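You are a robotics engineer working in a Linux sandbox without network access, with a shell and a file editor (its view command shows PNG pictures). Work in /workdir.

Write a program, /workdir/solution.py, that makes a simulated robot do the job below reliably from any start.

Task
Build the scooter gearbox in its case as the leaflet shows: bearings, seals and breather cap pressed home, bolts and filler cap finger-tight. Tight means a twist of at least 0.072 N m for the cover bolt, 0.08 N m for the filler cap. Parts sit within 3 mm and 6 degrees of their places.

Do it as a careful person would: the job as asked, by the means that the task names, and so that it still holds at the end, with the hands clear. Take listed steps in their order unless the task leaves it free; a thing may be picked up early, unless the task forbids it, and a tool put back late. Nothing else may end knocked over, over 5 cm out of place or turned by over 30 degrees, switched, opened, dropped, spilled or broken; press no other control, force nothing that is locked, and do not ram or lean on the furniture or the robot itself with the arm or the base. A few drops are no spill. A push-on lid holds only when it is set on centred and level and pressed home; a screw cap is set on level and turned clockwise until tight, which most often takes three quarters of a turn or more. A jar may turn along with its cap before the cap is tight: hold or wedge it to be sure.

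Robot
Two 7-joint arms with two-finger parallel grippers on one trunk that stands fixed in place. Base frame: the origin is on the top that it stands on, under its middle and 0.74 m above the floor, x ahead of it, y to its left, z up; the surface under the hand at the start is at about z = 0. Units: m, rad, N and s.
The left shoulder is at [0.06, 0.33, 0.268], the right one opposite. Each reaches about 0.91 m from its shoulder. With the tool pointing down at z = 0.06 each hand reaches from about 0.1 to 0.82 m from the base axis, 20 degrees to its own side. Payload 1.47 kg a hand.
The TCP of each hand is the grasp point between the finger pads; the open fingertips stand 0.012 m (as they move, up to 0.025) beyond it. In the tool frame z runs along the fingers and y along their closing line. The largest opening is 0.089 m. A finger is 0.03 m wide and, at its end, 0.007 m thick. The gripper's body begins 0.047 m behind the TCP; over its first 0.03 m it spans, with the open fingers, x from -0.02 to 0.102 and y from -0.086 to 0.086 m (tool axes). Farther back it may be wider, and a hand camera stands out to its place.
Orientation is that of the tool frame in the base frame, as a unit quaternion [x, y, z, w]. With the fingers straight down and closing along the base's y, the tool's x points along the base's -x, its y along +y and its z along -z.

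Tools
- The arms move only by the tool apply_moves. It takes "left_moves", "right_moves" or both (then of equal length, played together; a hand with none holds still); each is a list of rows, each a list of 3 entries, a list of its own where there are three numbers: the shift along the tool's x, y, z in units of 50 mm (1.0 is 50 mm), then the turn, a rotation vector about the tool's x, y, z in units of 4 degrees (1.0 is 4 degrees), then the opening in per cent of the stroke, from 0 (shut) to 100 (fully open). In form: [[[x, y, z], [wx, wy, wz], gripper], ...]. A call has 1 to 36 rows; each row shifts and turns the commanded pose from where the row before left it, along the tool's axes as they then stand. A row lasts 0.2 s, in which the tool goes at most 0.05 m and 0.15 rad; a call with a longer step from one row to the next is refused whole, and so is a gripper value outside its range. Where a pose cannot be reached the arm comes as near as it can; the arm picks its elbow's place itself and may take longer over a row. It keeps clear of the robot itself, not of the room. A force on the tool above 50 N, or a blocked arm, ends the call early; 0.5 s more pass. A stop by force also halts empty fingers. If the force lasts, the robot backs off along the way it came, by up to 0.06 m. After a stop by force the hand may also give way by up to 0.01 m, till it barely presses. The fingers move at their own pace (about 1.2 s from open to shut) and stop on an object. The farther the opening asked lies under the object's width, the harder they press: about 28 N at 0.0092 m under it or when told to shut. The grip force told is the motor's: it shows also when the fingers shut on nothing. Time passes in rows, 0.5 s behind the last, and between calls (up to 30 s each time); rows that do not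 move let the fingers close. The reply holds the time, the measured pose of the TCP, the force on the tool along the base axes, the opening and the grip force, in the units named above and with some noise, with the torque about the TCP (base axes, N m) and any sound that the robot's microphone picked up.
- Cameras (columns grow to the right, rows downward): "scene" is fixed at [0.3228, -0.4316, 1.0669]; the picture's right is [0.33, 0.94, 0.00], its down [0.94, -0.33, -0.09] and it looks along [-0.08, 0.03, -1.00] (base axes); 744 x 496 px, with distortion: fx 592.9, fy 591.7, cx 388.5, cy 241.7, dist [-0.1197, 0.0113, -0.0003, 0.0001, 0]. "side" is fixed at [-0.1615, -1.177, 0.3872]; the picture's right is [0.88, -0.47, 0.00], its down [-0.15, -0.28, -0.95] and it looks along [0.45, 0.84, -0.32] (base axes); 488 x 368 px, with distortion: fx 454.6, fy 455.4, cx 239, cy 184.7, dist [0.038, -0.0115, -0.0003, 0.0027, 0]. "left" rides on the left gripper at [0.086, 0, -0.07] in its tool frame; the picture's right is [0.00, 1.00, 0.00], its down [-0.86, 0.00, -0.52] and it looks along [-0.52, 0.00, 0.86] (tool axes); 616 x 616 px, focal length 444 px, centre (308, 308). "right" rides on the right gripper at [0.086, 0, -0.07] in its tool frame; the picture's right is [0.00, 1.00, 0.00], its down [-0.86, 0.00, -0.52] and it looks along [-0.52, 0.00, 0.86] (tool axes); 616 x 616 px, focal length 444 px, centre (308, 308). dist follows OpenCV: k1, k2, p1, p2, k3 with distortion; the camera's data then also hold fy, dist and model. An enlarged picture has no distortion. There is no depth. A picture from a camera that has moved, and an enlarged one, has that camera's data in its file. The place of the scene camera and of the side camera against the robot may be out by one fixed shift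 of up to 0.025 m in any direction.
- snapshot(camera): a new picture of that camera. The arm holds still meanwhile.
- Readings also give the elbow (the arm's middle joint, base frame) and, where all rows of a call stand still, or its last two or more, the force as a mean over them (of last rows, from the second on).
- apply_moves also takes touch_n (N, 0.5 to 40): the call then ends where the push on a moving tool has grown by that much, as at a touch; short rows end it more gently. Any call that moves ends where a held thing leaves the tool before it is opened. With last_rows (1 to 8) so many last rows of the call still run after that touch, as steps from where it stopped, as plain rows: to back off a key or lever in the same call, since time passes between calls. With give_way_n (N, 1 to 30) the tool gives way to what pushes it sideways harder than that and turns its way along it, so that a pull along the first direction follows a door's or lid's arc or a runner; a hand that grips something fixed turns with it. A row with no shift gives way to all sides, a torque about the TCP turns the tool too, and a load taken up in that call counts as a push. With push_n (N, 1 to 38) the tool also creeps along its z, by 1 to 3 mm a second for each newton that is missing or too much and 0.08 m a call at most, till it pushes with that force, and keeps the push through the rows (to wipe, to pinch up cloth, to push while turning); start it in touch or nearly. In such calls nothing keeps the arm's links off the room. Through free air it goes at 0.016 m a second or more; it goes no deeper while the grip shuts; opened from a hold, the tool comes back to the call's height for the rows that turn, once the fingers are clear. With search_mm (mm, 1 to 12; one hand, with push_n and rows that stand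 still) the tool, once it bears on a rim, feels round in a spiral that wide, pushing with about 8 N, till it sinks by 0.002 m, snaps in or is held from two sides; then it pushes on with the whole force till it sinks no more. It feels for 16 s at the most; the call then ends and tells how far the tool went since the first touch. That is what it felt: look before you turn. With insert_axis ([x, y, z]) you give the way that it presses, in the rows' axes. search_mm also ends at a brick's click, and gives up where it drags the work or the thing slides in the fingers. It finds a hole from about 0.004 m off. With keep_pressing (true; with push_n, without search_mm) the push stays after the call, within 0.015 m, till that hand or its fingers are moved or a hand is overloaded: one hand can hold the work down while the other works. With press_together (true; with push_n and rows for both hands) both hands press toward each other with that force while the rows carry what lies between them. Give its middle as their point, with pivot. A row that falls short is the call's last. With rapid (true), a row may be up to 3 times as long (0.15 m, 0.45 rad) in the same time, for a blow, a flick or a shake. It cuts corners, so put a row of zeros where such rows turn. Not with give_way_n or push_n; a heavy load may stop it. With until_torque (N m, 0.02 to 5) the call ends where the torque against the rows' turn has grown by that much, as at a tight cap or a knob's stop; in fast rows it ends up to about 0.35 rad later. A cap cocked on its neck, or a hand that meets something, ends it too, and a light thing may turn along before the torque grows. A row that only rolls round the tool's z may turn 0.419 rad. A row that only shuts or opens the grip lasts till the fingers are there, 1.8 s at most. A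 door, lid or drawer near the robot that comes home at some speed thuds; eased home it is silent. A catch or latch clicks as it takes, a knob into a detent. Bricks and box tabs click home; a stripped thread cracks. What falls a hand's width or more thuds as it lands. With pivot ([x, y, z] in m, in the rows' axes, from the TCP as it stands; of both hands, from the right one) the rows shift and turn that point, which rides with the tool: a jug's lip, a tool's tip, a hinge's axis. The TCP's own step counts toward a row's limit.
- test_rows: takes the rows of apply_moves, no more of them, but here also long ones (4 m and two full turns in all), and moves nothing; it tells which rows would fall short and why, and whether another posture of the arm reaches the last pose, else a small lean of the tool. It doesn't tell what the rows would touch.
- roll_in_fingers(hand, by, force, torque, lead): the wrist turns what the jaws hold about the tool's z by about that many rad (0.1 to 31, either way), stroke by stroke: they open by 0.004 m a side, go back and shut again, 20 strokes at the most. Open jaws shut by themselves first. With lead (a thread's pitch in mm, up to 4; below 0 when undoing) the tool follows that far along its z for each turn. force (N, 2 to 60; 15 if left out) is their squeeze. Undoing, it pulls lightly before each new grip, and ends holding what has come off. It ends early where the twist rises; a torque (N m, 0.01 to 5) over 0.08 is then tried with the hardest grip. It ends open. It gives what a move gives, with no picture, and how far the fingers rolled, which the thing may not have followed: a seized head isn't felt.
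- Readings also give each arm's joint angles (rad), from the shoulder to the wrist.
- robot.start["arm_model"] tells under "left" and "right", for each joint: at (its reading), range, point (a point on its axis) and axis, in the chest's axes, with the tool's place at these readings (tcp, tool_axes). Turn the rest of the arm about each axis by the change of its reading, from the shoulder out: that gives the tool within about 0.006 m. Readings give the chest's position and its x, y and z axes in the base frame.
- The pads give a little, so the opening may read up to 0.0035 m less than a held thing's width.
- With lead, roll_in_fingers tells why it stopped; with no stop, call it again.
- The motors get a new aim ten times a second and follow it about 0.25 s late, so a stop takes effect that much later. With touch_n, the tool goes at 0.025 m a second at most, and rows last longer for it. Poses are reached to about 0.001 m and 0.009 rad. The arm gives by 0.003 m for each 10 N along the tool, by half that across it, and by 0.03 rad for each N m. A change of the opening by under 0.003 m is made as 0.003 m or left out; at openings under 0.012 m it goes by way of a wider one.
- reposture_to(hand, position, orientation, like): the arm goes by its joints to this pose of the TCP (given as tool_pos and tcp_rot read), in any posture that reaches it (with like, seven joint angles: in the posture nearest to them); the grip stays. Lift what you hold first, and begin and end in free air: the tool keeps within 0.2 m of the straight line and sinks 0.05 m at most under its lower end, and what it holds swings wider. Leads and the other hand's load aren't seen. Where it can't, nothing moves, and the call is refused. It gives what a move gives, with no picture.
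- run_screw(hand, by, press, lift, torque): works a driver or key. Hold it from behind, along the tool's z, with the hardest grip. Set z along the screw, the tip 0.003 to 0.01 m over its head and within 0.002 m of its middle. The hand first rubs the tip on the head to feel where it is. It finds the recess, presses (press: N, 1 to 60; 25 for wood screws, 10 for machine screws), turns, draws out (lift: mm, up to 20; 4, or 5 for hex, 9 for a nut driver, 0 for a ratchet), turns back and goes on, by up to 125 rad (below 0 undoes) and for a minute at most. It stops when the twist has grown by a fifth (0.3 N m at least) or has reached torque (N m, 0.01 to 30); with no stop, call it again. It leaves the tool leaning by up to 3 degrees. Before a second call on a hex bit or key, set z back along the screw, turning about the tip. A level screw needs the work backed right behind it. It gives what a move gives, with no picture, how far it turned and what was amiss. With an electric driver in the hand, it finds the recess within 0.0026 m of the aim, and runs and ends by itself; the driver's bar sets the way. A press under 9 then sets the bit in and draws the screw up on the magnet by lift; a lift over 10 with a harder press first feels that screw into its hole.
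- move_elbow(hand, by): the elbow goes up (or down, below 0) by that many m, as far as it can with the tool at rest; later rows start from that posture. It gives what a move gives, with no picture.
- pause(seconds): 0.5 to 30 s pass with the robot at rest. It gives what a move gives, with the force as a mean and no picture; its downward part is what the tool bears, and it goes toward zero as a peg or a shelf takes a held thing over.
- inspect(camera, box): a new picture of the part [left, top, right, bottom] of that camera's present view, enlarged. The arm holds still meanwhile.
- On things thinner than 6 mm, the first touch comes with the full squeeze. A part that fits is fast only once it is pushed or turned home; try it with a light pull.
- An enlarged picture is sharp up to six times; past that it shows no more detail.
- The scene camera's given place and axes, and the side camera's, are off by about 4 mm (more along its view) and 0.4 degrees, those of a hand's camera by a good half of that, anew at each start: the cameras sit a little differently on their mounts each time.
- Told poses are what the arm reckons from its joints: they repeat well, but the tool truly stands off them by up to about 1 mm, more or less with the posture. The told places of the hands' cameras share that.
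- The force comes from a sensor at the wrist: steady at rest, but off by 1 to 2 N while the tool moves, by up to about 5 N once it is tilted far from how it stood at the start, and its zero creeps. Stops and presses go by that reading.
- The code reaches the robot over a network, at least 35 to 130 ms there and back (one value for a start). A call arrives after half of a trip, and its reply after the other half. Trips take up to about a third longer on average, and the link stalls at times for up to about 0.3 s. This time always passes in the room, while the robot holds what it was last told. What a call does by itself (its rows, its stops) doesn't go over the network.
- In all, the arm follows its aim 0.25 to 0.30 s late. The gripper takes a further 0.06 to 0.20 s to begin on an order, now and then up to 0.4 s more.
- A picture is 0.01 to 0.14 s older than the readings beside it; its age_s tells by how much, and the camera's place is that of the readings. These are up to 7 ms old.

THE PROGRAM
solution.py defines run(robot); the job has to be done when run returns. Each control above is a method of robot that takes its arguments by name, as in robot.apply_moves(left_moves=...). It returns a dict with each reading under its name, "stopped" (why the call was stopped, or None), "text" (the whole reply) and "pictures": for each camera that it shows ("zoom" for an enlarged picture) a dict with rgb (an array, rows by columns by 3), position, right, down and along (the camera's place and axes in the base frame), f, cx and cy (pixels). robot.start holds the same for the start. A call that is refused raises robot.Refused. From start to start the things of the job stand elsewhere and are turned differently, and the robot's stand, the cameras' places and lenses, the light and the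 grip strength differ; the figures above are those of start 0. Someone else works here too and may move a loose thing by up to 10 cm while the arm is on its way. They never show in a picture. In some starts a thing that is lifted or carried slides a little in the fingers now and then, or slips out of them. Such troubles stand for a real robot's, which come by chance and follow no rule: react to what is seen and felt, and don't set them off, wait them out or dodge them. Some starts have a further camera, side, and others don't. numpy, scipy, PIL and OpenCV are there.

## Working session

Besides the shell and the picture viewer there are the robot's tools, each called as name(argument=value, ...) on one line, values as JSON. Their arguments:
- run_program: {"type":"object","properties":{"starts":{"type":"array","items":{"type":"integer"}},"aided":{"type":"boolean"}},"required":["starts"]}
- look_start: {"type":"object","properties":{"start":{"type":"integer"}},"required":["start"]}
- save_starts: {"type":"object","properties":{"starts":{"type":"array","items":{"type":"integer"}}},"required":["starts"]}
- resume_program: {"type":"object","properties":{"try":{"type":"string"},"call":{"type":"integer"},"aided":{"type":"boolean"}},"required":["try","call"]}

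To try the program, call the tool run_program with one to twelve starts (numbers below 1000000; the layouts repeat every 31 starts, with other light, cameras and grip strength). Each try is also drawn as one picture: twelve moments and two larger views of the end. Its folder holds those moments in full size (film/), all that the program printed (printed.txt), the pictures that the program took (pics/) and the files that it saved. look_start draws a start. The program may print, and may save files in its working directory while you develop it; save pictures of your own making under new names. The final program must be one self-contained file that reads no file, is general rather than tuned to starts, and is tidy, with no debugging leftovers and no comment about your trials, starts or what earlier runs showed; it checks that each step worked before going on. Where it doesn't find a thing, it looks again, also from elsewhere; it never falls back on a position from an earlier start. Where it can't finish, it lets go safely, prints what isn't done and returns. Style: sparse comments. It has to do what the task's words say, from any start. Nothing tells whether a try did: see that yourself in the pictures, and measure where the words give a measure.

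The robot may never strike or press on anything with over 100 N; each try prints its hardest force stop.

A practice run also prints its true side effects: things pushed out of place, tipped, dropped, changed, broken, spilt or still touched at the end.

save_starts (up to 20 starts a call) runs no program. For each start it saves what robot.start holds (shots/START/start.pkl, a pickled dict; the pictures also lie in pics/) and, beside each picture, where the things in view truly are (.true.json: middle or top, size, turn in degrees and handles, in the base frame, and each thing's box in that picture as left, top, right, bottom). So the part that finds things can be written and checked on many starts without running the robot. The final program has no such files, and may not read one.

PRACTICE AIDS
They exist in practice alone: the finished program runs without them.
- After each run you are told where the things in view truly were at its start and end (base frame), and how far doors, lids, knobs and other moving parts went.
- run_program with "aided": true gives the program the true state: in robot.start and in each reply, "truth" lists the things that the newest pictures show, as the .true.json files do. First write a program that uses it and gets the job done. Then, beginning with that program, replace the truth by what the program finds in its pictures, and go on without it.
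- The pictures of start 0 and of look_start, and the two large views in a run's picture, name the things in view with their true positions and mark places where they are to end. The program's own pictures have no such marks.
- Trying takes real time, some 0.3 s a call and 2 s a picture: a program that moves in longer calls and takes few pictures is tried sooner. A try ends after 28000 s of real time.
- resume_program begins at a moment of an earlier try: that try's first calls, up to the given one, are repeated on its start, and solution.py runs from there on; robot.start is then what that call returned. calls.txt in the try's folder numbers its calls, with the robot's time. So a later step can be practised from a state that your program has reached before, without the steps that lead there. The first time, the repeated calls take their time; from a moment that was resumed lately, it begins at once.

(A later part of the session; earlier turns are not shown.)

```bash
cd /workdir; wc -l src/*.py; cat src/a_head.py src/b_parts.py
```

```text
   79 src/a_head.py
  207 src/b_parts.py
  333 src/c_vision.py
  276 src/d_hand.py
  248 src/e_bench.py
  634 src/f_job.py
   20 src/g_run.py
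  119 src/z_dev.py
 1916 total
"""Builds the scooter gearbox with the right hand, in the order of the leaflet.

Lengths are in mm and angles in rad. Poses are 4 x 4 matrices in the robot's base frame.
"""
from contextlib import suppress
from dataclasses import dataclass, replace
from functools import cache, cached_property, partial
from itertools import combinations, permutations, product

import cv2
import numpy as np
from scipy import ndimage
from scipy.optimize import least_squares
from scipy.spatial.distance import cdist
from scipy.spatial.transform import Rotation

DEG = np.pi / 180


class Trouble(Exception):
    """A step did not work this time."""


class GiveUp(Exception):
    """The job cannot go on."""


# Poses

def pose(xyz=(0, 0, 0), turn=(0, 0, 0)):
    matrix = np.eye(4)
    matrix[:3, :3] = Rotation.from_rotvec(turn).as_matrix()
    matrix[:3, 3] = xyz
    return matrix


def level(x, y, z, yaw=0.0):
    return pose((x, y, z), (0, 0, yaw))


def upright(x, y, z, yaw, pitch=0.0):
    """Tool pose with the fingers down; the camera looks towards the bearing yaw."""
    return level(x, y, z, yaw) @ pose(turn=(0, np.pi - pitch, 0))


def carry(matrix, points):
    return np.asarray(points, float) @ matrix[:3, :3].T + matrix[:3, 3]


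def inverse(matrix):
    return np.linalg.inv(matrix)


def turn_of(matrix):
    return Rotation.from_matrix(matrix[:3, :3]).as_rotvec()


def yaw_of(matrix):
    return np.arctan2(-matrix[0, 1], matrix[1, 1])


def tilt_of(matrix):
    return np.arccos(np.clip(matrix[2, 2], -1, 1))


def apart(a, b, lever):
    """How far two poses differ, with their turn measured at the end of a lever."""
    change = inverse(a) @ b
    return float(np.linalg.norm([*change[:3, 3], *(lever * turn_of(change))]))


def wrap(angle, period=2 * np.pi):
    return (angle + period / 2) % period - period / 2


def distance(a, b):
    return float(np.hypot(a[0] - b[0], a[1] - b[1]))


# Shapes. An edge point is x, y, z, its outward normal, and the side from which it shows (0: any, 1: near, -1: far).

def circle(radius, z, x=0.0, y=0.0, side=0):
    angles = np.linspace(0, 2 * np.pi, int(np.clip(5 * radius, 24, 80)), endpoint=False)
    c, s = np.cos(angles), np.sin(angles)
    return np.c_[x + radius * c, y + radius * s, z + 0 * c, c, s, side + 0 * c]


def rings(z, *radii):
    return np.vstack([circle(radius, z) for radius in radii])


def moved(edges, by):
    return np.c_[carry(by, edges[:, :3]), edges[:, 3:5] @ by[:2, :2].T, edges[:, 5]]


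def repeated(edges, count):
    return np.vstack([moved(edges, level(0, 0, 0, 2 * np.pi * i / count)) for i in range(count)])


def straight(x, y_from, y_to, z):
    return np.linspace((x, y_from, z, 1, 0, 0), (x, y_to, z, 1, 0, 0), 8)


def within(profile, points, depth):
    """Which points lie that deep in a turned body."""
    radii, heights = np.transpose(profile)
    return np.hypot(points[..., 0], points[..., 1]) < np.interp(-points[..., 2], -heights, radii, 0, 0) - depth


def silhouette(profile, eye):
    """The edges of a turned body that show from a point in its own frame; those along its axis have no normal."""
    edges = [circle(*corner) for corner in profile]
    for (radius, top), (_, foot) in zip(profile, profile[1:]):
        if top - foot > 3 and np.hypot(*eye[:2]) > 2 * radius:
            for side in (1, -1):
                angle = np.arctan2(eye[1], eye[0]) + side * np.arccos(radius / np.hypot(*eye[:2]))
                ends = [(radius * np.cos(angle), radius * np.sin(angle), z, 0, 0, 0) for z in (top - 0.5, foot + 0.5)]
                edges.append(np.linspace(*ends, int(1.5 * (top - foot))))
    edges = np.vstack(edges)
    steps = np.geomspace(1, 4 * max(profile)[0], 16)[:, None] * eye / np.linalg.norm(eye)
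    return edges[~within(profile, edges[:, None, :3] + steps, 0.2).any(1)]


# The case, its gasket and its cover share one plan, with x towards the output shaft.
INPUT, COUNTER, OUTPUT = (-57.8, 0.0), (-7.6, 0.0), (46.6, 0.0)
BOLT_HOLES = ((-87.55, -35.33), (87.55, 45.47), (87.55, -45.47), (-87.55, 35.33))
DOWEL_HOLES = ((-17.87, 58.3), (44.5, -61.25))
NIPPLE, FILLER_HOLE = (6.35, 34.13), (8.4, -34.14)
CAVITY = ((INPUT, 33.05), (COUNTER, 46.1), (OUTPUT, 48.05))
WALL, LUG = 6.15, 11.13


def beyond_cavity(points):
    angles = np.linspace(0, 2 * np.pi, 180, endpoint=False)
    normals = np.c_[np.cos(angles), np.sin(angles)]
    support = np.max([normals @ centre + radius for centre, radius in CAVITY], 0)
    return (np.asarray(points)[..., :2] @ normals.T - support).max(-1)


def contour(grown, z):
    """The cavity's outline, grown outwards."""
    corners = np.vstack([circle(radius + grown, 0, *centre)[:, :2] for centre, radius in CAVITY])
    hull = cv2.convexHull(corners.astype(np.float32))[:, 0].astype(float)
    loop = np.vstack([hull, hull[:1]])
    run = np.r_[0, np.cumsum(np.linalg.norm(np.diff(loop, axis=0), axis=1))]
    at = np.arange(0, run[-1], 2.5)
    x, y = (np.interp(at, run, loop[:, i]) for i in (0, 1))
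    normal = np.c_[np.roll(y, -1) - np.roll(y, 1), np.roll(x, 1) - np.roll(x, -1)]
    return np.c_[x, y, z + 0 * x, normal / np.linalg.norm(normal, axis=1, keepdims=True), 0 * x]


def flange(z, bolt_radius, dowel_radius, hollow):
    outer = contour(WALL, z)
    edges = [contour(0, z)] if hollow else []
    for centre in BOLT_HOLES + DOWEL_HOLES:
        lug = circle(LUG, z, *centre)
        outer = outer[np.linalg.norm(outer[:, :2] - centre, axis=1) > LUG + 1]
        edges += [lug[beyond_cavity(lug) > WALL + 1],
                  circle(bolt_radius if centre in BOLT_HOLES else dowel_radius, z, *centre)]
    return np.vstack(edges + [outer])


# Tints as log(red / green) and log(green / blue) with their spreads, then brightness against the surroundings.
TINTS = {
    "table": (0.24, 0.26, 0.10, 0.20, 0.0, 9.0),
    "wood": (0.23, 0.35, 0.13, 0.20, 0.0, 9.0),
    "grey": (0.04, 0.02, 0.12, 0.18, 0.0, 9.0),
    "steel": (0.07, 0.05, 0.15, 0.2, 0.0, 9.0),
    "bright": (0.04, 0.03, 0.13, 0.20, 0.9, 9.0),
    "dark": (0.03, 0.0, 0.12, 0.18, 0.0, 0.95),
    "hole": (0.17, 0.14, 0.18, 0.24, 0.0, 1.0),
    "blue": (-0.32, -0.42, 0.25, 0.25, 0.0, 9.0),
    "red": (0.78, 0.10, 0.22, 0.15, 0.0, 9.0),
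    "brown": (0.47, 0.17, 0.12, 0.13, 0.0, 9.0),
    "orange": (0.57, 0.64, 0.20, 0.36, 0.0, 9.0),
    "yellow": (0.18, 0.64, 0.16, 0.20, 0.0, 9.0),
    "green": (-0.34, 0.27, 0.20, 0.20, 0.0, 9.0),
}


@dataclass(frozen=True, eq=False)
class Kind:
    """A kind of part; its frame lies in the middle of its top face.

    It is searched for by its rims and by the tints at its probes, and measured by its edges, which repeat
    with the period. It lies raised above the table if it comes on a stand. The search ignores finer detail.
    When it has fallen it is known by its profile (radius, z) and its skin, tilted by up to topple degrees.
    """
    name: str
    height: float
    radius: float
    rims: np.ndarray
    probes: tuple
    edges: np.ndarray
    period: float = 0.0
    raised: float = 0.0
    detail: float = 0.2
    profile: tuple = ()
    skin: tuple = ()
    topple: float = 180.0

    @cached_property
    def fallen(self):
        return replace(self, probes=self.skin, edges=partial(silhouette, self.profile)) if self.profile else self

    @property
    def top(self):
        return self.height + self.raised

    @property
    def size(self):
        return float(np.hypot(self.radius, self.height / 2))

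    def middle(self, place):
        return carry(place, (0, 0, -self.height / 2))


def core(tint, radius, length):
    return (tint, np.vstack([circle(radius, z) for z in np.linspace(-0.1, -0.9, 5) * length])),


def ring_part(name, height, radius, radii, *probes):
    probes = tuple((tint, circle(at, 0)) for tint, at in probes)
    upper = [(at, 0) for at in radii] + [(radius, radii[-1] - radius)]
    return Kind(name, height, radius, rings(0, *radii), (*probes, ("table", circle(radius + 5, -height / 2))),
                rings(0, *radii), profile=(*upper, *((at, -height - z) for at, z in upper[::-1])), skin=probes, topple=90)


def shaft(name, height, radius, steps, *profile):
    probes = (("bright", circle(3.0, 0)), ("grey", circle(radius - 2, 24 - height, side=1)),
              ("wood", circle(17, 10 - height, side=1)))
    edges = np.vstack([circle(*profile[0])] + [circle(*profile[step], side=1) for step in steps])
    return Kind(name, height, radius, circle(*profile[0]), probes, edges, raised=6, profile=profile,
                skin=core("steel", 4, height))


def gear(name, height, radius, hub, recess, hole, raised, *profile):
    probes = (("grey", circle(hub[-1] - 2.5, 0)), ("grey", circle(recess[0] + 2, recess[1])))
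    edges = np.vstack([rings(0, *hub), repeated(circle(*hole), 6)])
    return Kind(name, height, radius, np.vstack([rings(0, *hub), circle(*recess)]), probes, edges, 60 * DEG, raised,
                profile=(*((at, 0) for at in hub), *profile), skin=probes, topple=45)


def flange_part(name, height, holes, hollow, tint, raised=0.0, more=np.zeros((0, 6))):
    edges = flange(0, *holes, hollow)
    return Kind(name, height, 105, edges, ((tint, contour(3, 0)),), np.vstack([edges, more]), 360 * DEG, raised)


LARGE_BEARING = ring_part("large bearing", 12, 20, (9.16, 11.16, 17.34, 19.06), ("dark", 14.2), ("bright", 10.2))
MEDIUM_BEARING = ring_part("medium bearing", 11, 17.5, (8.16, 10.16, 14.86, 16.58), ("blue", 12.5))
SMALL_BEARING = ring_part("small bearing", 10, 16, (6.7, 8.66, 13.38, 15.04), ("red", 11))
DOWEL = replace(ring_part("dowel", 18, 6, (3.94, 5.14), ("bright", 4.6), ("hole", 1.5)), skin=core("steel", 4.6, 18))
OUTPUT_SEAL = ring_part("output seal", 9, 16, (8.6, 15.24), ("dark", 10.2), ("dark", 13.5))
INPUT_SEAL = ring_part("input seal", 9, 13, (7.76, 12.12), ("brown", 10))
BREATHER = replace(ring_part("breather cap", 15, 7.5, (5.5,), ("dark", 1.5), ("dark", 4.6)),
                   rims=np.vstack([circle(5.5, 0), circle(7.5, -2)]),
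                   edges=np.vstack([circle(5.5, 0), circle(7.5, -2), circle(7.5, -15, side=1)]),
                   profile=((5.5, 0), (7.5, -2), (7.5, -15), (4.3, -15)), skin=core("dark", 5, 15), topple=180)
FLUTE = np.array([(12.52, 0, 0, 1, 0, 0), (11.13, 1.96, 0, 0.985, 0.174, 0),
                  (11.85, 1.13, 0, 0.62, 0.78, 0), (11.85, -1.13, 0, 0.62, -0.78, 0)])
FILLER = replace(ring_part("filler cap", 21, 12.5, (11.9,), ("orange", 3), ("orange", 9)),
                 edges=repeated(FLUTE, 18), period=20 * DEG, detail=0.9, skin=core("orange", 4, 21), topple=180,
                 profile=((12.3, 0), (12.3, -13.5), (5.7, -13.5), (5.7, -20.5)))
OUTPUT_SHAFT = shaft("output shaft", 92, 12, (4, 5, 6), (6.22, 0), (8.3, -2), (8.3, -48), (9.73, -50), (9.73, -68.85),
                     (11.97, -68.85), (11.97, -83.7), (7.3, -83.7), (7.3, -91.5))
INPUT_SHAFT = shaft("input shaft", 82, 10.5, (2,), (5.54, 0), (7.35, -1.8), (7.35, -57), (10.5, -57), (10.5, -73.6),
                    (4.8, -73.6), (4.8, -81.5))
COUNTERSHAFT = gear("countershaft", 52, 39, (5.52,), (31.9, -31), (4.95, -33.45, 21.97), 6, (7.35, -1.8), (7.35, -13),
                    (14, -13), (14, -31), (31.9, -31), (38, -31), (38, -43.5), (6.3, -43.5), (6.3, -52))
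FINAL_GEAR = gear("final gear", 22, 43, (9.87, 15.02), (34.85, -10), (5.93, -12.55, 24.95), 0, (15.02, -10),
                  (34.85, -10), (42, -10), (42, -22))
WASHER = Kind("thrust washer", 2, 13, rings(0, 7.7, 13), (("yellow", circle(10.3, 0)), ("hole", circle(3, 0))),
              rings(0, 7.7, 13), raised=14, profile=((7.7, 0), (13, 0), (13, -2)), skin=(("yellow", circle(10.3, 0)),),
              topple=60)
RAILS = repeated(np.vstack([straight(x, side * 13, side * 19, -2) for x in (7, 11.2) for side in (1, -1)]), 2)
BOLT = Kind("bolt", 36, 8.5, circle(6.8, 0), (("yellow", circle(4, 0)), ("yellow", circle(7, -9))),
            np.vstack([repeated(straight(6.07, -2.6, 2.6, 0), 6), circle(8.47, -9.34, side=1),
                       circle(8.47, -10.26, side=1), circle(3.8, -33.6, side=1)]), 60 * DEG,
            profile=((6.5, 0), (6.5, -9.3), (8.47, -9.8), (3.9, -10.3), (3.9, -35)), skin=core("yellow", 2, 36))
CASE = flange_part("case", 63.7, (4.0, 5.97), True, "grey")
GASKET = flange_part("gasket", 1.2, (4.57, 6.37), True, "green", 12)
COVER = flange_part("cover", 6, (4.4, 6.2), False, "grey", more=np.vstack(
    [circle(radius, 12, *centre) for centre, radii in ((INPUT, (13.17, 18.1)), (OUTPUT, (16.19, 21.12)))
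     for radius in radii] + [circle(6.08, 3, *FILLER_HOLE)]))
```

```bash
cd /workdir; cat src/c_vision.py
```

```text
# Vision

LENS = np.array([86.0, 0.0, -70.0])
LENS_AXES = np.array([[0, -0.8546, -0.5193], [1, 0, 0], [0, -0.5193, 0.8546]])
FOCAL, PIXELS = 444.0, 616


def sample(image, uv):
    uv = uv.astype(np.float32)
    return cv2.remap(image, uv[..., 0], uv[..., 1], cv2.INTER_LINEAR, borderMode=cv2.BORDER_REPLICATE)


def gradients(image, blur):
    """Slopes of each colour channel as parts of the local brightness."""
    image = image.astype(np.float32)
    light = 8 * (cv2.GaussianBlur(image.mean(2), (0, 0), 3)[..., None] + 25)
    cv2.GaussianBlur(image, (0, 0), blur, dst=image)
    return cv2.Sobel(image, cv2.CV_32F, 1, 0) / light, cv2.Sobel(image, cv2.CV_32F, 0, 1) / light


def edge_directions(image, blur):
    """The doubled angle of the edge at each pixel, as a vector that is shorter where the edge is faint."""
    gx, gy = gradients(image, blur)
    xx, yy, xy = (np.einsum("ijk,ijk->ij", a, b) for a, b in ((gx, gx), (gy, gy), (gx, gy)))
    return np.dstack([xx - yy, 2 * xy]) / (np.hypot(xx - yy, 2 * xy)[..., None] + (0.0175 / blur) ** 2)


def doubled(normals):
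    x, y = normals.T
    return np.c_[x * x - y * y, 2 * x * y]


class View:
    """A picture of the hand camera. The mount, shared by all views, corrects the camera's told place."""

    def __init__(self, picture, tool, mount):
        self.rgb = np.ascontiguousarray(picture["rgb"])
        axes = np.stack([picture[k] for k in ("right", "down", "along")], 1)
        self.told = pose(1000 * np.asarray(picture["position"]), turn_of(axes))
        self.f = picture["f"]
        self.centre = np.array([picture["cx"], picture["cy"]]) - 0.5
        self.tool = tool
        self.mount = mount
        self.smooth = cv2.GaussianBlur(self.rgb, (0, 0), 0.7)

    @cached_property
    def slopes(self):
        return gradients(self.rgb, 1.0)

    @property
    def camera(self):
        return self.told @ self.mount

    def project(self, points):
        local = carry(inverse(self.camera), points)
        return self.centre + self.f * local[..., :2] / np.maximum(local[..., 2:], 1.0)

    def shows(self, uv, margin=3):
        return (uv > margin).all(-1) & (uv < np.array(self.rgb.shape[1::-1]) - 1 - margin).all(-1)

    def grain(self, point):
        """Size of a pixel at a point."""
        return carry(inverse(self.camera), point)[2] / self.f

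    def foot(self, height):
        """Where the middle of the picture meets a level plane."""
        camera = self.camera
        ray = camera[:3, :3] @ np.r_[(np.array(self.rgb.shape[1::-1]) / 2 - self.centre) / self.f, 1]
        return camera[:3, 3] + ray * (height - camera[2, 3]) / ray[2]

    def sighted(self, edges, place):
        """The edge points that can show in this picture: places, tangents and pixels."""
        if callable(edges):
            edges = edges(carry(inverse(place), self.camera[:3, 3]))
        points = carry(place, edges[:, :3])
        outward = edges[:, 3:5] @ place[:3, :2].T
        uv = self.project(points)
        sight = self.camera[:3, 3] - points
        facing = (outward * sight).sum(1) / np.linalg.norm(sight, axis=1)
        seen = self.shows(uv) & ((edges[:, 5] == 0) | (facing * edges[:, 5] > 0.08))
        tangents = np.c_[-edges[:, 4], edges[:, 3], ~edges[:, 3:5].any(1)] @ place[:3, :3].T
        return points[seen], tangents[seen], uv[seen]

    def across(self, points, tangents):
        """The normals of edges in the picture."""
        along = self.project(points + 0.1 * tangents) - self.project(points)
        return along[:, ::-1] * (1, -1) / np.linalg.norm(along, axis=1, keepdims=True)

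    def colours(self, probe, place):
        uv = self.sighted(probe, place)[2]
        return sample(self.smooth, uv[None])[0] + 2.0 if len(uv) else np.zeros((0, 3))

    def tinted(self, kind, place):
        """How well the colours at a place suit a kind of part, from 0 to 1."""
        around = self.colours(circle(kind.radius + 5, -kind.height / 2), place)
        light = np.median(around.mean(1)) if len(around) else self.smooth.mean()
        shares = []
        for tint, probe in kind.probes:
            colours = self.colours(probe, place)
            if len(colours) < 4:
                return 0.0
            a, b, spread_a, spread_b, darkest, brightest = TINTS[tint]
            off = (np.log(colours[:, :2] / colours[:, 1:]) - (a, b)) / (spread_a, spread_b)
            lit = colours.mean(1) / light
            shares.append(np.mean((lit > darkest) * (lit < brightest) / (1 + (off ** 2).sum(1) ** 3)))
        return float(np.prod(np.clip(np.array(shares) / 0.7, 0, 1)))

    def match(self, edges, place, reach):
        """For each edge point in sight: its place, its normal in the picture, how far off the nearest edge is."""
        points, tangents, uv = self.sighted(edges, place)
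        if not len(points):
            return points, uv, np.zeros(0), np.zeros(0)
        normal = self.across(points, tangents)
        window = max(1.5, reach / self.grain(points.mean(0)))
        steps = np.arange(-np.ceil(window + 1), np.ceil(window + 1) + 0.1, 0.5)
        probes = uv[:, None] + steps[:, None] * normal[:, None]
        gx, gy = (sample(slope, probes) for slope in self.slopes)
        nx, ny = normal.T[:, :, None, None]
        across = np.linalg.norm(gx * nx + gy * ny, axis=2)
        askew = np.linalg.norm(gy * nx - gx * ny, axis=2)
        before, here, after = across[:, :-2], across[:, 1:-1], across[:, 2:]
        peak = (here > before) & (here >= after) & (here > 0.012) & (here > 2 * askew[:, 1:-1])
        merit = peak * np.sqrt(here) * np.exp(-(steps[1:-1] / window) ** 2)
        pick = np.arange(len(points)), merit.argmax(1)
        a, b, c = before[pick], here[pick], after[pick]
        offset = steps[1:-1][pick[1]] + 0.25 * (a - c) / np.minimum(a - 2 * b + c, -1e-9)
        found = merit[pick] > 0
        return points, normal, np.where(found, offset, 0), found * b / (b + 0.02)


class Plan:
    """A view redrawn on the xy plane of a frame, with the directions of its edges."""

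    def __init__(self, view, frame, half, step):
        self.frame, self.step = frame, step
        self.middle = int(half / step)
        corner = inverse(view.camera) @ self.frame_at((0, 0))
        lens = np.array([(view.f, 0, view.centre[0]), (0, view.f, view.centre[1]), (0, 0, 1)])
        warp = partial(cv2.warpPerspective, M=lens @ corner[:3, (0, 1, 3)] * (step, step, 1),
                       dsize=(2 * self.middle + 1,) * 2, flags=cv2.WARP_INVERSE_MAP | cv2.INTER_LINEAR)
        self.valid = warp(np.pad(np.ones(np.subtract(view.rgb.shape[:2], 8), np.uint8), 4))
        coarse = step / view.grain(frame[:3, 3])
        source = cv2.GaussianBlur(view.rgb, (0, 0), coarse / 2) if coarse > 1.3 else view.rgb
        self.directions = edge_directions(warp(source, borderMode=cv2.BORDER_REPLICATE), 0.7) * self.valid[..., None]

    def response(self, edges):
        """How well the edges fit, from 0 to 1, with their origin at each cell."""
        cells = edges[:, :2] / self.step
        half = int(abs(cells).max()) + 2
        kernel = np.zeros((2 * half + 1, 2 * half + 1, 2), np.float32)
        column, row = (np.round(cells).astype(int) + half).T
        np.add.at(kernel, (row, column), doubled(edges[:, 3:5]) / len(edges))
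        return sum(cv2.filter2D(self.directions[..., i].copy(), -1, kernel[..., i].copy(), borderType=cv2.BORDER_CONSTANT)
                   for i in (0, 1))

    def agreement(self, edges):
        """How well edges given in the plan's frame fit, from 0 to 1."""
        column, row = np.clip(np.round(edges[:, :2] / self.step).astype(int) + self.middle, 0, 2 * self.middle).T
        fits = self.directions[row, column] * doubled(edges[:, 3:5])
        return float(fits.sum() / max(self.valid[row, column].sum(), 0.6 * len(edges)))

    def peaks(self, score, least, apart, count):
        tops = (score > least) & (score == ndimage.maximum_filter(score, 2 * int(apart / self.step) + 1))
        cells = np.argwhere(tops)[np.argsort(-score[tops])[:count]]
        return [(float(score[tuple(cell)]), tuple(cell)) for cell in cells]

    def frame_at(self, cell):
        return self.frame @ level((cell[1] - self.middle) * self.step, (cell[0] - self.middle) * self.step, 0)


def best_turn(view, edges, place, period):
    """Turns a pose about its axis to where the edges fit best; gives how well they do, and the pose."""
    count = int(period * np.linalg.norm(edges[:, :2], axis=1).max()) + 3
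    places = [place @ level(0, 0, 0, period * i / count) for i in range(count)]
    return max(((float(np.mean([0, *view.match(edges, turned, 0.7)[3]])), turned) for turned in places),
               key=lambda entry: entry[0])


def search_round(view, kind, centre, half):
    """Likely poses of a round part whose top lies on the xy plane of the frame centre."""
    step = max(0.7 * view.grain(centre[:3, 3]), half / 350, kind.detail)
    heights = np.unique(kind.rims[:, 2])
    plans = [Plan(view, centre @ level(0, 0, z), half + kind.radius, step) for z in heights]
    scores = np.mean([plan.response(kind.rims[kind.rims[:, 2] == z]) for plan, z in zip(plans, heights)], 0)
    return [(score, plans[-1].frame_at(cell)) for score, cell in plans[-1].peaks(scores, 0.3, min(half / 10, 4), 80)]


def search_flange(view, kind, centre, half):
    """Likely poses of the case, gasket or cover, from pairs of holes."""
    plan = Plan(view, centre, half + kind.radius, 0.7)
    lugs = np.max([plan.response(circle(radius, 0)) for radius in (4.2, 6.1)], 0) + plan.response(circle(LUG, 0))
    found = [(cell[1] - plan.middle + 1j * (cell[0] - plan.middle)) * plan.step for _, cell in plan.peaks(lugs, 0.7, 8, 20)]
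    holes = [complex(*hole) for hole in BOLT_HOLES + DOWEL_HOLES]
    guesses = []
    for (p, q), (a, b) in product(combinations(found, 2), permutations(holes, 2)):
        if abs(abs(q - p) / abs(b - a) - 1) < 0.04:
            yaw = np.angle((q - p) / (b - a))
            origin = (p + q - (a + b) * np.exp(1j * yaw)) / 2
            guesses.append(centre @ level(origin.real, origin.imag, 0, yaw))
    guesses.sort(key=lambda guess: -plan.agreement(moved(kind.rims, inverse(centre) @ guess)))
    fitted = [fit([view], kind.edges, guess, (3, 3, 4, 0.01, 0.01, 0.03), (3, 1.5)) for guess in guesses[:2]]
    return [(share, place) for place, share in fitted]


def search(view, kind, centre=None, half=190):
    """The poses at which a part shows in a view, by shape and tint, with scores from 0 to 1, the best first."""
    centre = level(*view.foot(kind.top)) if centre is None else centre
    guesses = (search_flange if kind.period > np.pi else search_round)(view, kind, centre, half)
    if 30 * DEG < kind.period < np.pi:
        guesses = [best_turn(view, kind.edges, place, kind.period) for _, place in guesses if view.tinted(kind, place) > 0.4]
    scored = [(score * view.tinted(kind, place), place) for score, place in guesses]
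    return sorted((entry for entry in scored if entry[0] > 0.3), key=lambda entry: -entry[0])


def cast(view, edges, place, frame):
    """A thing's edges as they show on the xy plane of a frame."""
    points, tangents, _ = view.sighted(edges, place)
    eye = carry(inverse(frame), view.camera[:3, 3])
    rays = carry(inverse(frame), [points, points + 0.1 * tangents]) - eye
    here, there = eye - rays * eye[2] / rays[..., 2:]
    along = (there - here)[:, :2] / np.linalg.norm(there - here, axis=1, keepdims=True)
    return np.c_[here, along[:, 1], -along[:, 0]]


def search_fallen(view, kind, centre, half):
    """Likely poses, with scores, of a part of any attitude whose middle lies about on the xy plane of a frame."""
    if not kind.profile:
        return search_flange(view, kind, centre, half)
    plan = Plan(view, centre, half + kind.size, max(kind.size / 20, 0.8 * view.grain(centre[:3, 3])))
    found = []
    for tilt in np.arange(0, kind.topple + 1, 15) * DEG:
        for bearing in np.linspace(0, 2 * np.pi, int(min(40, 4 * kind.height + 8) * np.sin(tilt)) + 1, endpoint=False):
            attitude = level(0, 0, 0, bearing) @ pose(turn=(0, tilt, 0)) @ pose((0, 0, kind.height / 2))
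            edges = cast(view, kind.edges, centre @ attitude, centre)
            if len(edges) > 20:
                peaks = plan.peaks(plan.response(edges), 0.3, kind.size / 2, 4)
                found += [((score - 0.25) * len(edges) ** 0.5, plan.frame_at(cell) @ attitude) for score, cell in peaks]
    return [(score * view.tinted(kind, place), place) for score, place in found]


def leading(scored, count, alike):
    """The best of some scored poses, without those that are like a better one."""
    places = []
    for score, place in sorted(scored, key=lambda entry: -entry[0]):
        if score > 0 and len(places) < count and not any(alike(place, other) for other in places):
            places.append(place)
    return places


def settle(views, kind, guesses):
    """Fits poses of any attitude to the views; gives them with how well they suit the worst view, the best first."""
    reaches = np.geomspace(max(2.5, kind.size / 18), 0.35, 4)
    places = [fit(views, kind.edges, guess, (6, 6, 6, 0.15, 0.15, 0.03), reaches)[0] for guess in guesses]
    scores = [min(view.tinted(kind, place) ** 0.5 * np.mean([0, *view.match(kind.edges, place, 0.3)[3]]) for view in views)
              for place in places]
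    return sorted(zip(scores, places), key=lambda entry: -entry[0])


def along_sight(first, second, kind, place):
    """Moves a pose along the first view's line of sight to where it suits the second view best."""
    sight = kind.middle(place) - first.camera[:3, 3]
    return max((pose(sight * share) @ place for share in np.linspace(-0.07, 0.07, 21)),
               key=lambda slid: np.mean([0, *second.match(kind.edges, slid, 0.8)[3]]))


def measure(view, kind, centre, half, spread):
    """The pose of a part that is expected near centre, by shape alone, and the share of its edges that show."""
    guesses = [place for _, place in (search_flange if kind.period > np.pi else search_round)(view, kind, centre, half)[:4]]
    if 0 < kind.period < np.pi:
        guesses = [best_turn(view, kind.edges, place, kind.period)[1] for place in guesses]
    return max((fit([view], kind.edges, guess, spread) for guess in guesses + [centre]), key=lambda entry: entry[1])


def search_about(view, kind, place, pivot, spread):
    """Likely poses of a part that has shifted along and turned about the axes of a pivot by up to about spread."""
    points, tangents, _ = view.sighted(kind.edges, place)
    few = slice(None, None, len(points) // 250 + 1)
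    expected = doubled(view.across(points[few], tangents[few]))
    arms = carry(inverse(pivot), points[few])
    random = np.random.default_rng(0)
    best = np.zeros((12, 6))
    for scale, blur in ((1, 1), (0.4, 0.8), (0.2, 0.55), (0.08, 0.35)):
        field = edge_directions(view.rgb, max(0.8, blur * max(0.35, kind.radius / 70) / view.grain(place[:3, 3])))
        changes = best[:, None] + scale * np.asarray(spread) * random.normal(size=(len(best), 400, 6))
        changes[:, 0] = best
        scores = []
        for family in changes:
            shifted = arms @ Rotation.from_rotvec(family[:, 3:]).as_matrix().mT + family[:, None, :3]
            uv = view.project(carry(pivot, shifted))
            fits = (sample(field, uv) * expected).sum(2) * view.shows(uv)
            scores.append(fits.mean(1) - 0.003 * ((family / spread) ** 2).sum(1))
        best = changes[np.arange(len(best)), np.argmax(scores, 1)]
    order = np.argsort(-np.max(scores, 1))
    return [pivot @ pose(change[:3], change[3:]) @ inverse(pivot) @ place for change in best[order[:5]]]


def fit(views, edges, start, spread, reaches=(1.0, 0.5, 0.25), mount_spread=None):
    """Moves a thing's edges onto those in the views; gives its pose and the share of edges that were found.

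    spread tells how far the pose may be from start: along, then about, the thing's own axes.
    With mount_spread the camera's mount is fitted as well; its turns are about the tool's axes.
    """
    spreads = np.r_[spread, mount_spread if mount_spread is not None else []]
    mount = views[0].mount
    first_mount = mount.copy()
    change = np.zeros(len(spreads))
    place = start
    for reach in np.repeat(reaches, 3):
        rows, targets, hits = [np.diag(1 / spreads)], [-change / spreads], []
        for view in views:
            points, normal, offset, weight = view.match(edges, place, reach)
            camera = view.camera
            local = carry(inverse(camera), points)
            grain = local[:, 2] / view.f
            pull = np.c_[normal, -(normal * local[:, :2]).sum(1) / local[:, 2]]
            world = pull @ camera[:3, :3].T
            slope = np.c_[world @ start[:3, :3], np.cross(points - place[:3, 3], world) @ start[:3, :3]]
            if mount_spread is not None:
                slope = np.c_[slope, -pull, -np.cross(local, pull) @ LENS_AXES.T]
            miss = offset * grain
            noise = np.maximum(0.06, 0.5 * grain)
            trust = np.sqrt(weight / (1 + (miss / np.maximum(0.5 * reach, 0.6 * grain)) ** 2) ** 2) / noise
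            rows.append(slope * trust[:, None])
            targets.append(miss * trust)
            hits.append((weight > 0) & (abs(miss) < np.maximum(0.15, 0.9 * grain)))
        change += np.linalg.lstsq(np.vstack(rows), np.concatenate(targets), rcond=None)[0]
        place = start @ pose(change[:3], change[3:6])
        if mount_spread is not None:
            mount[:] = first_mount @ pose(change[6:9], change[9:] @ LENS_AXES)
    hits = np.concatenate(hits)
    return place, float(hits.sum() / max(len(hits), 20))
```

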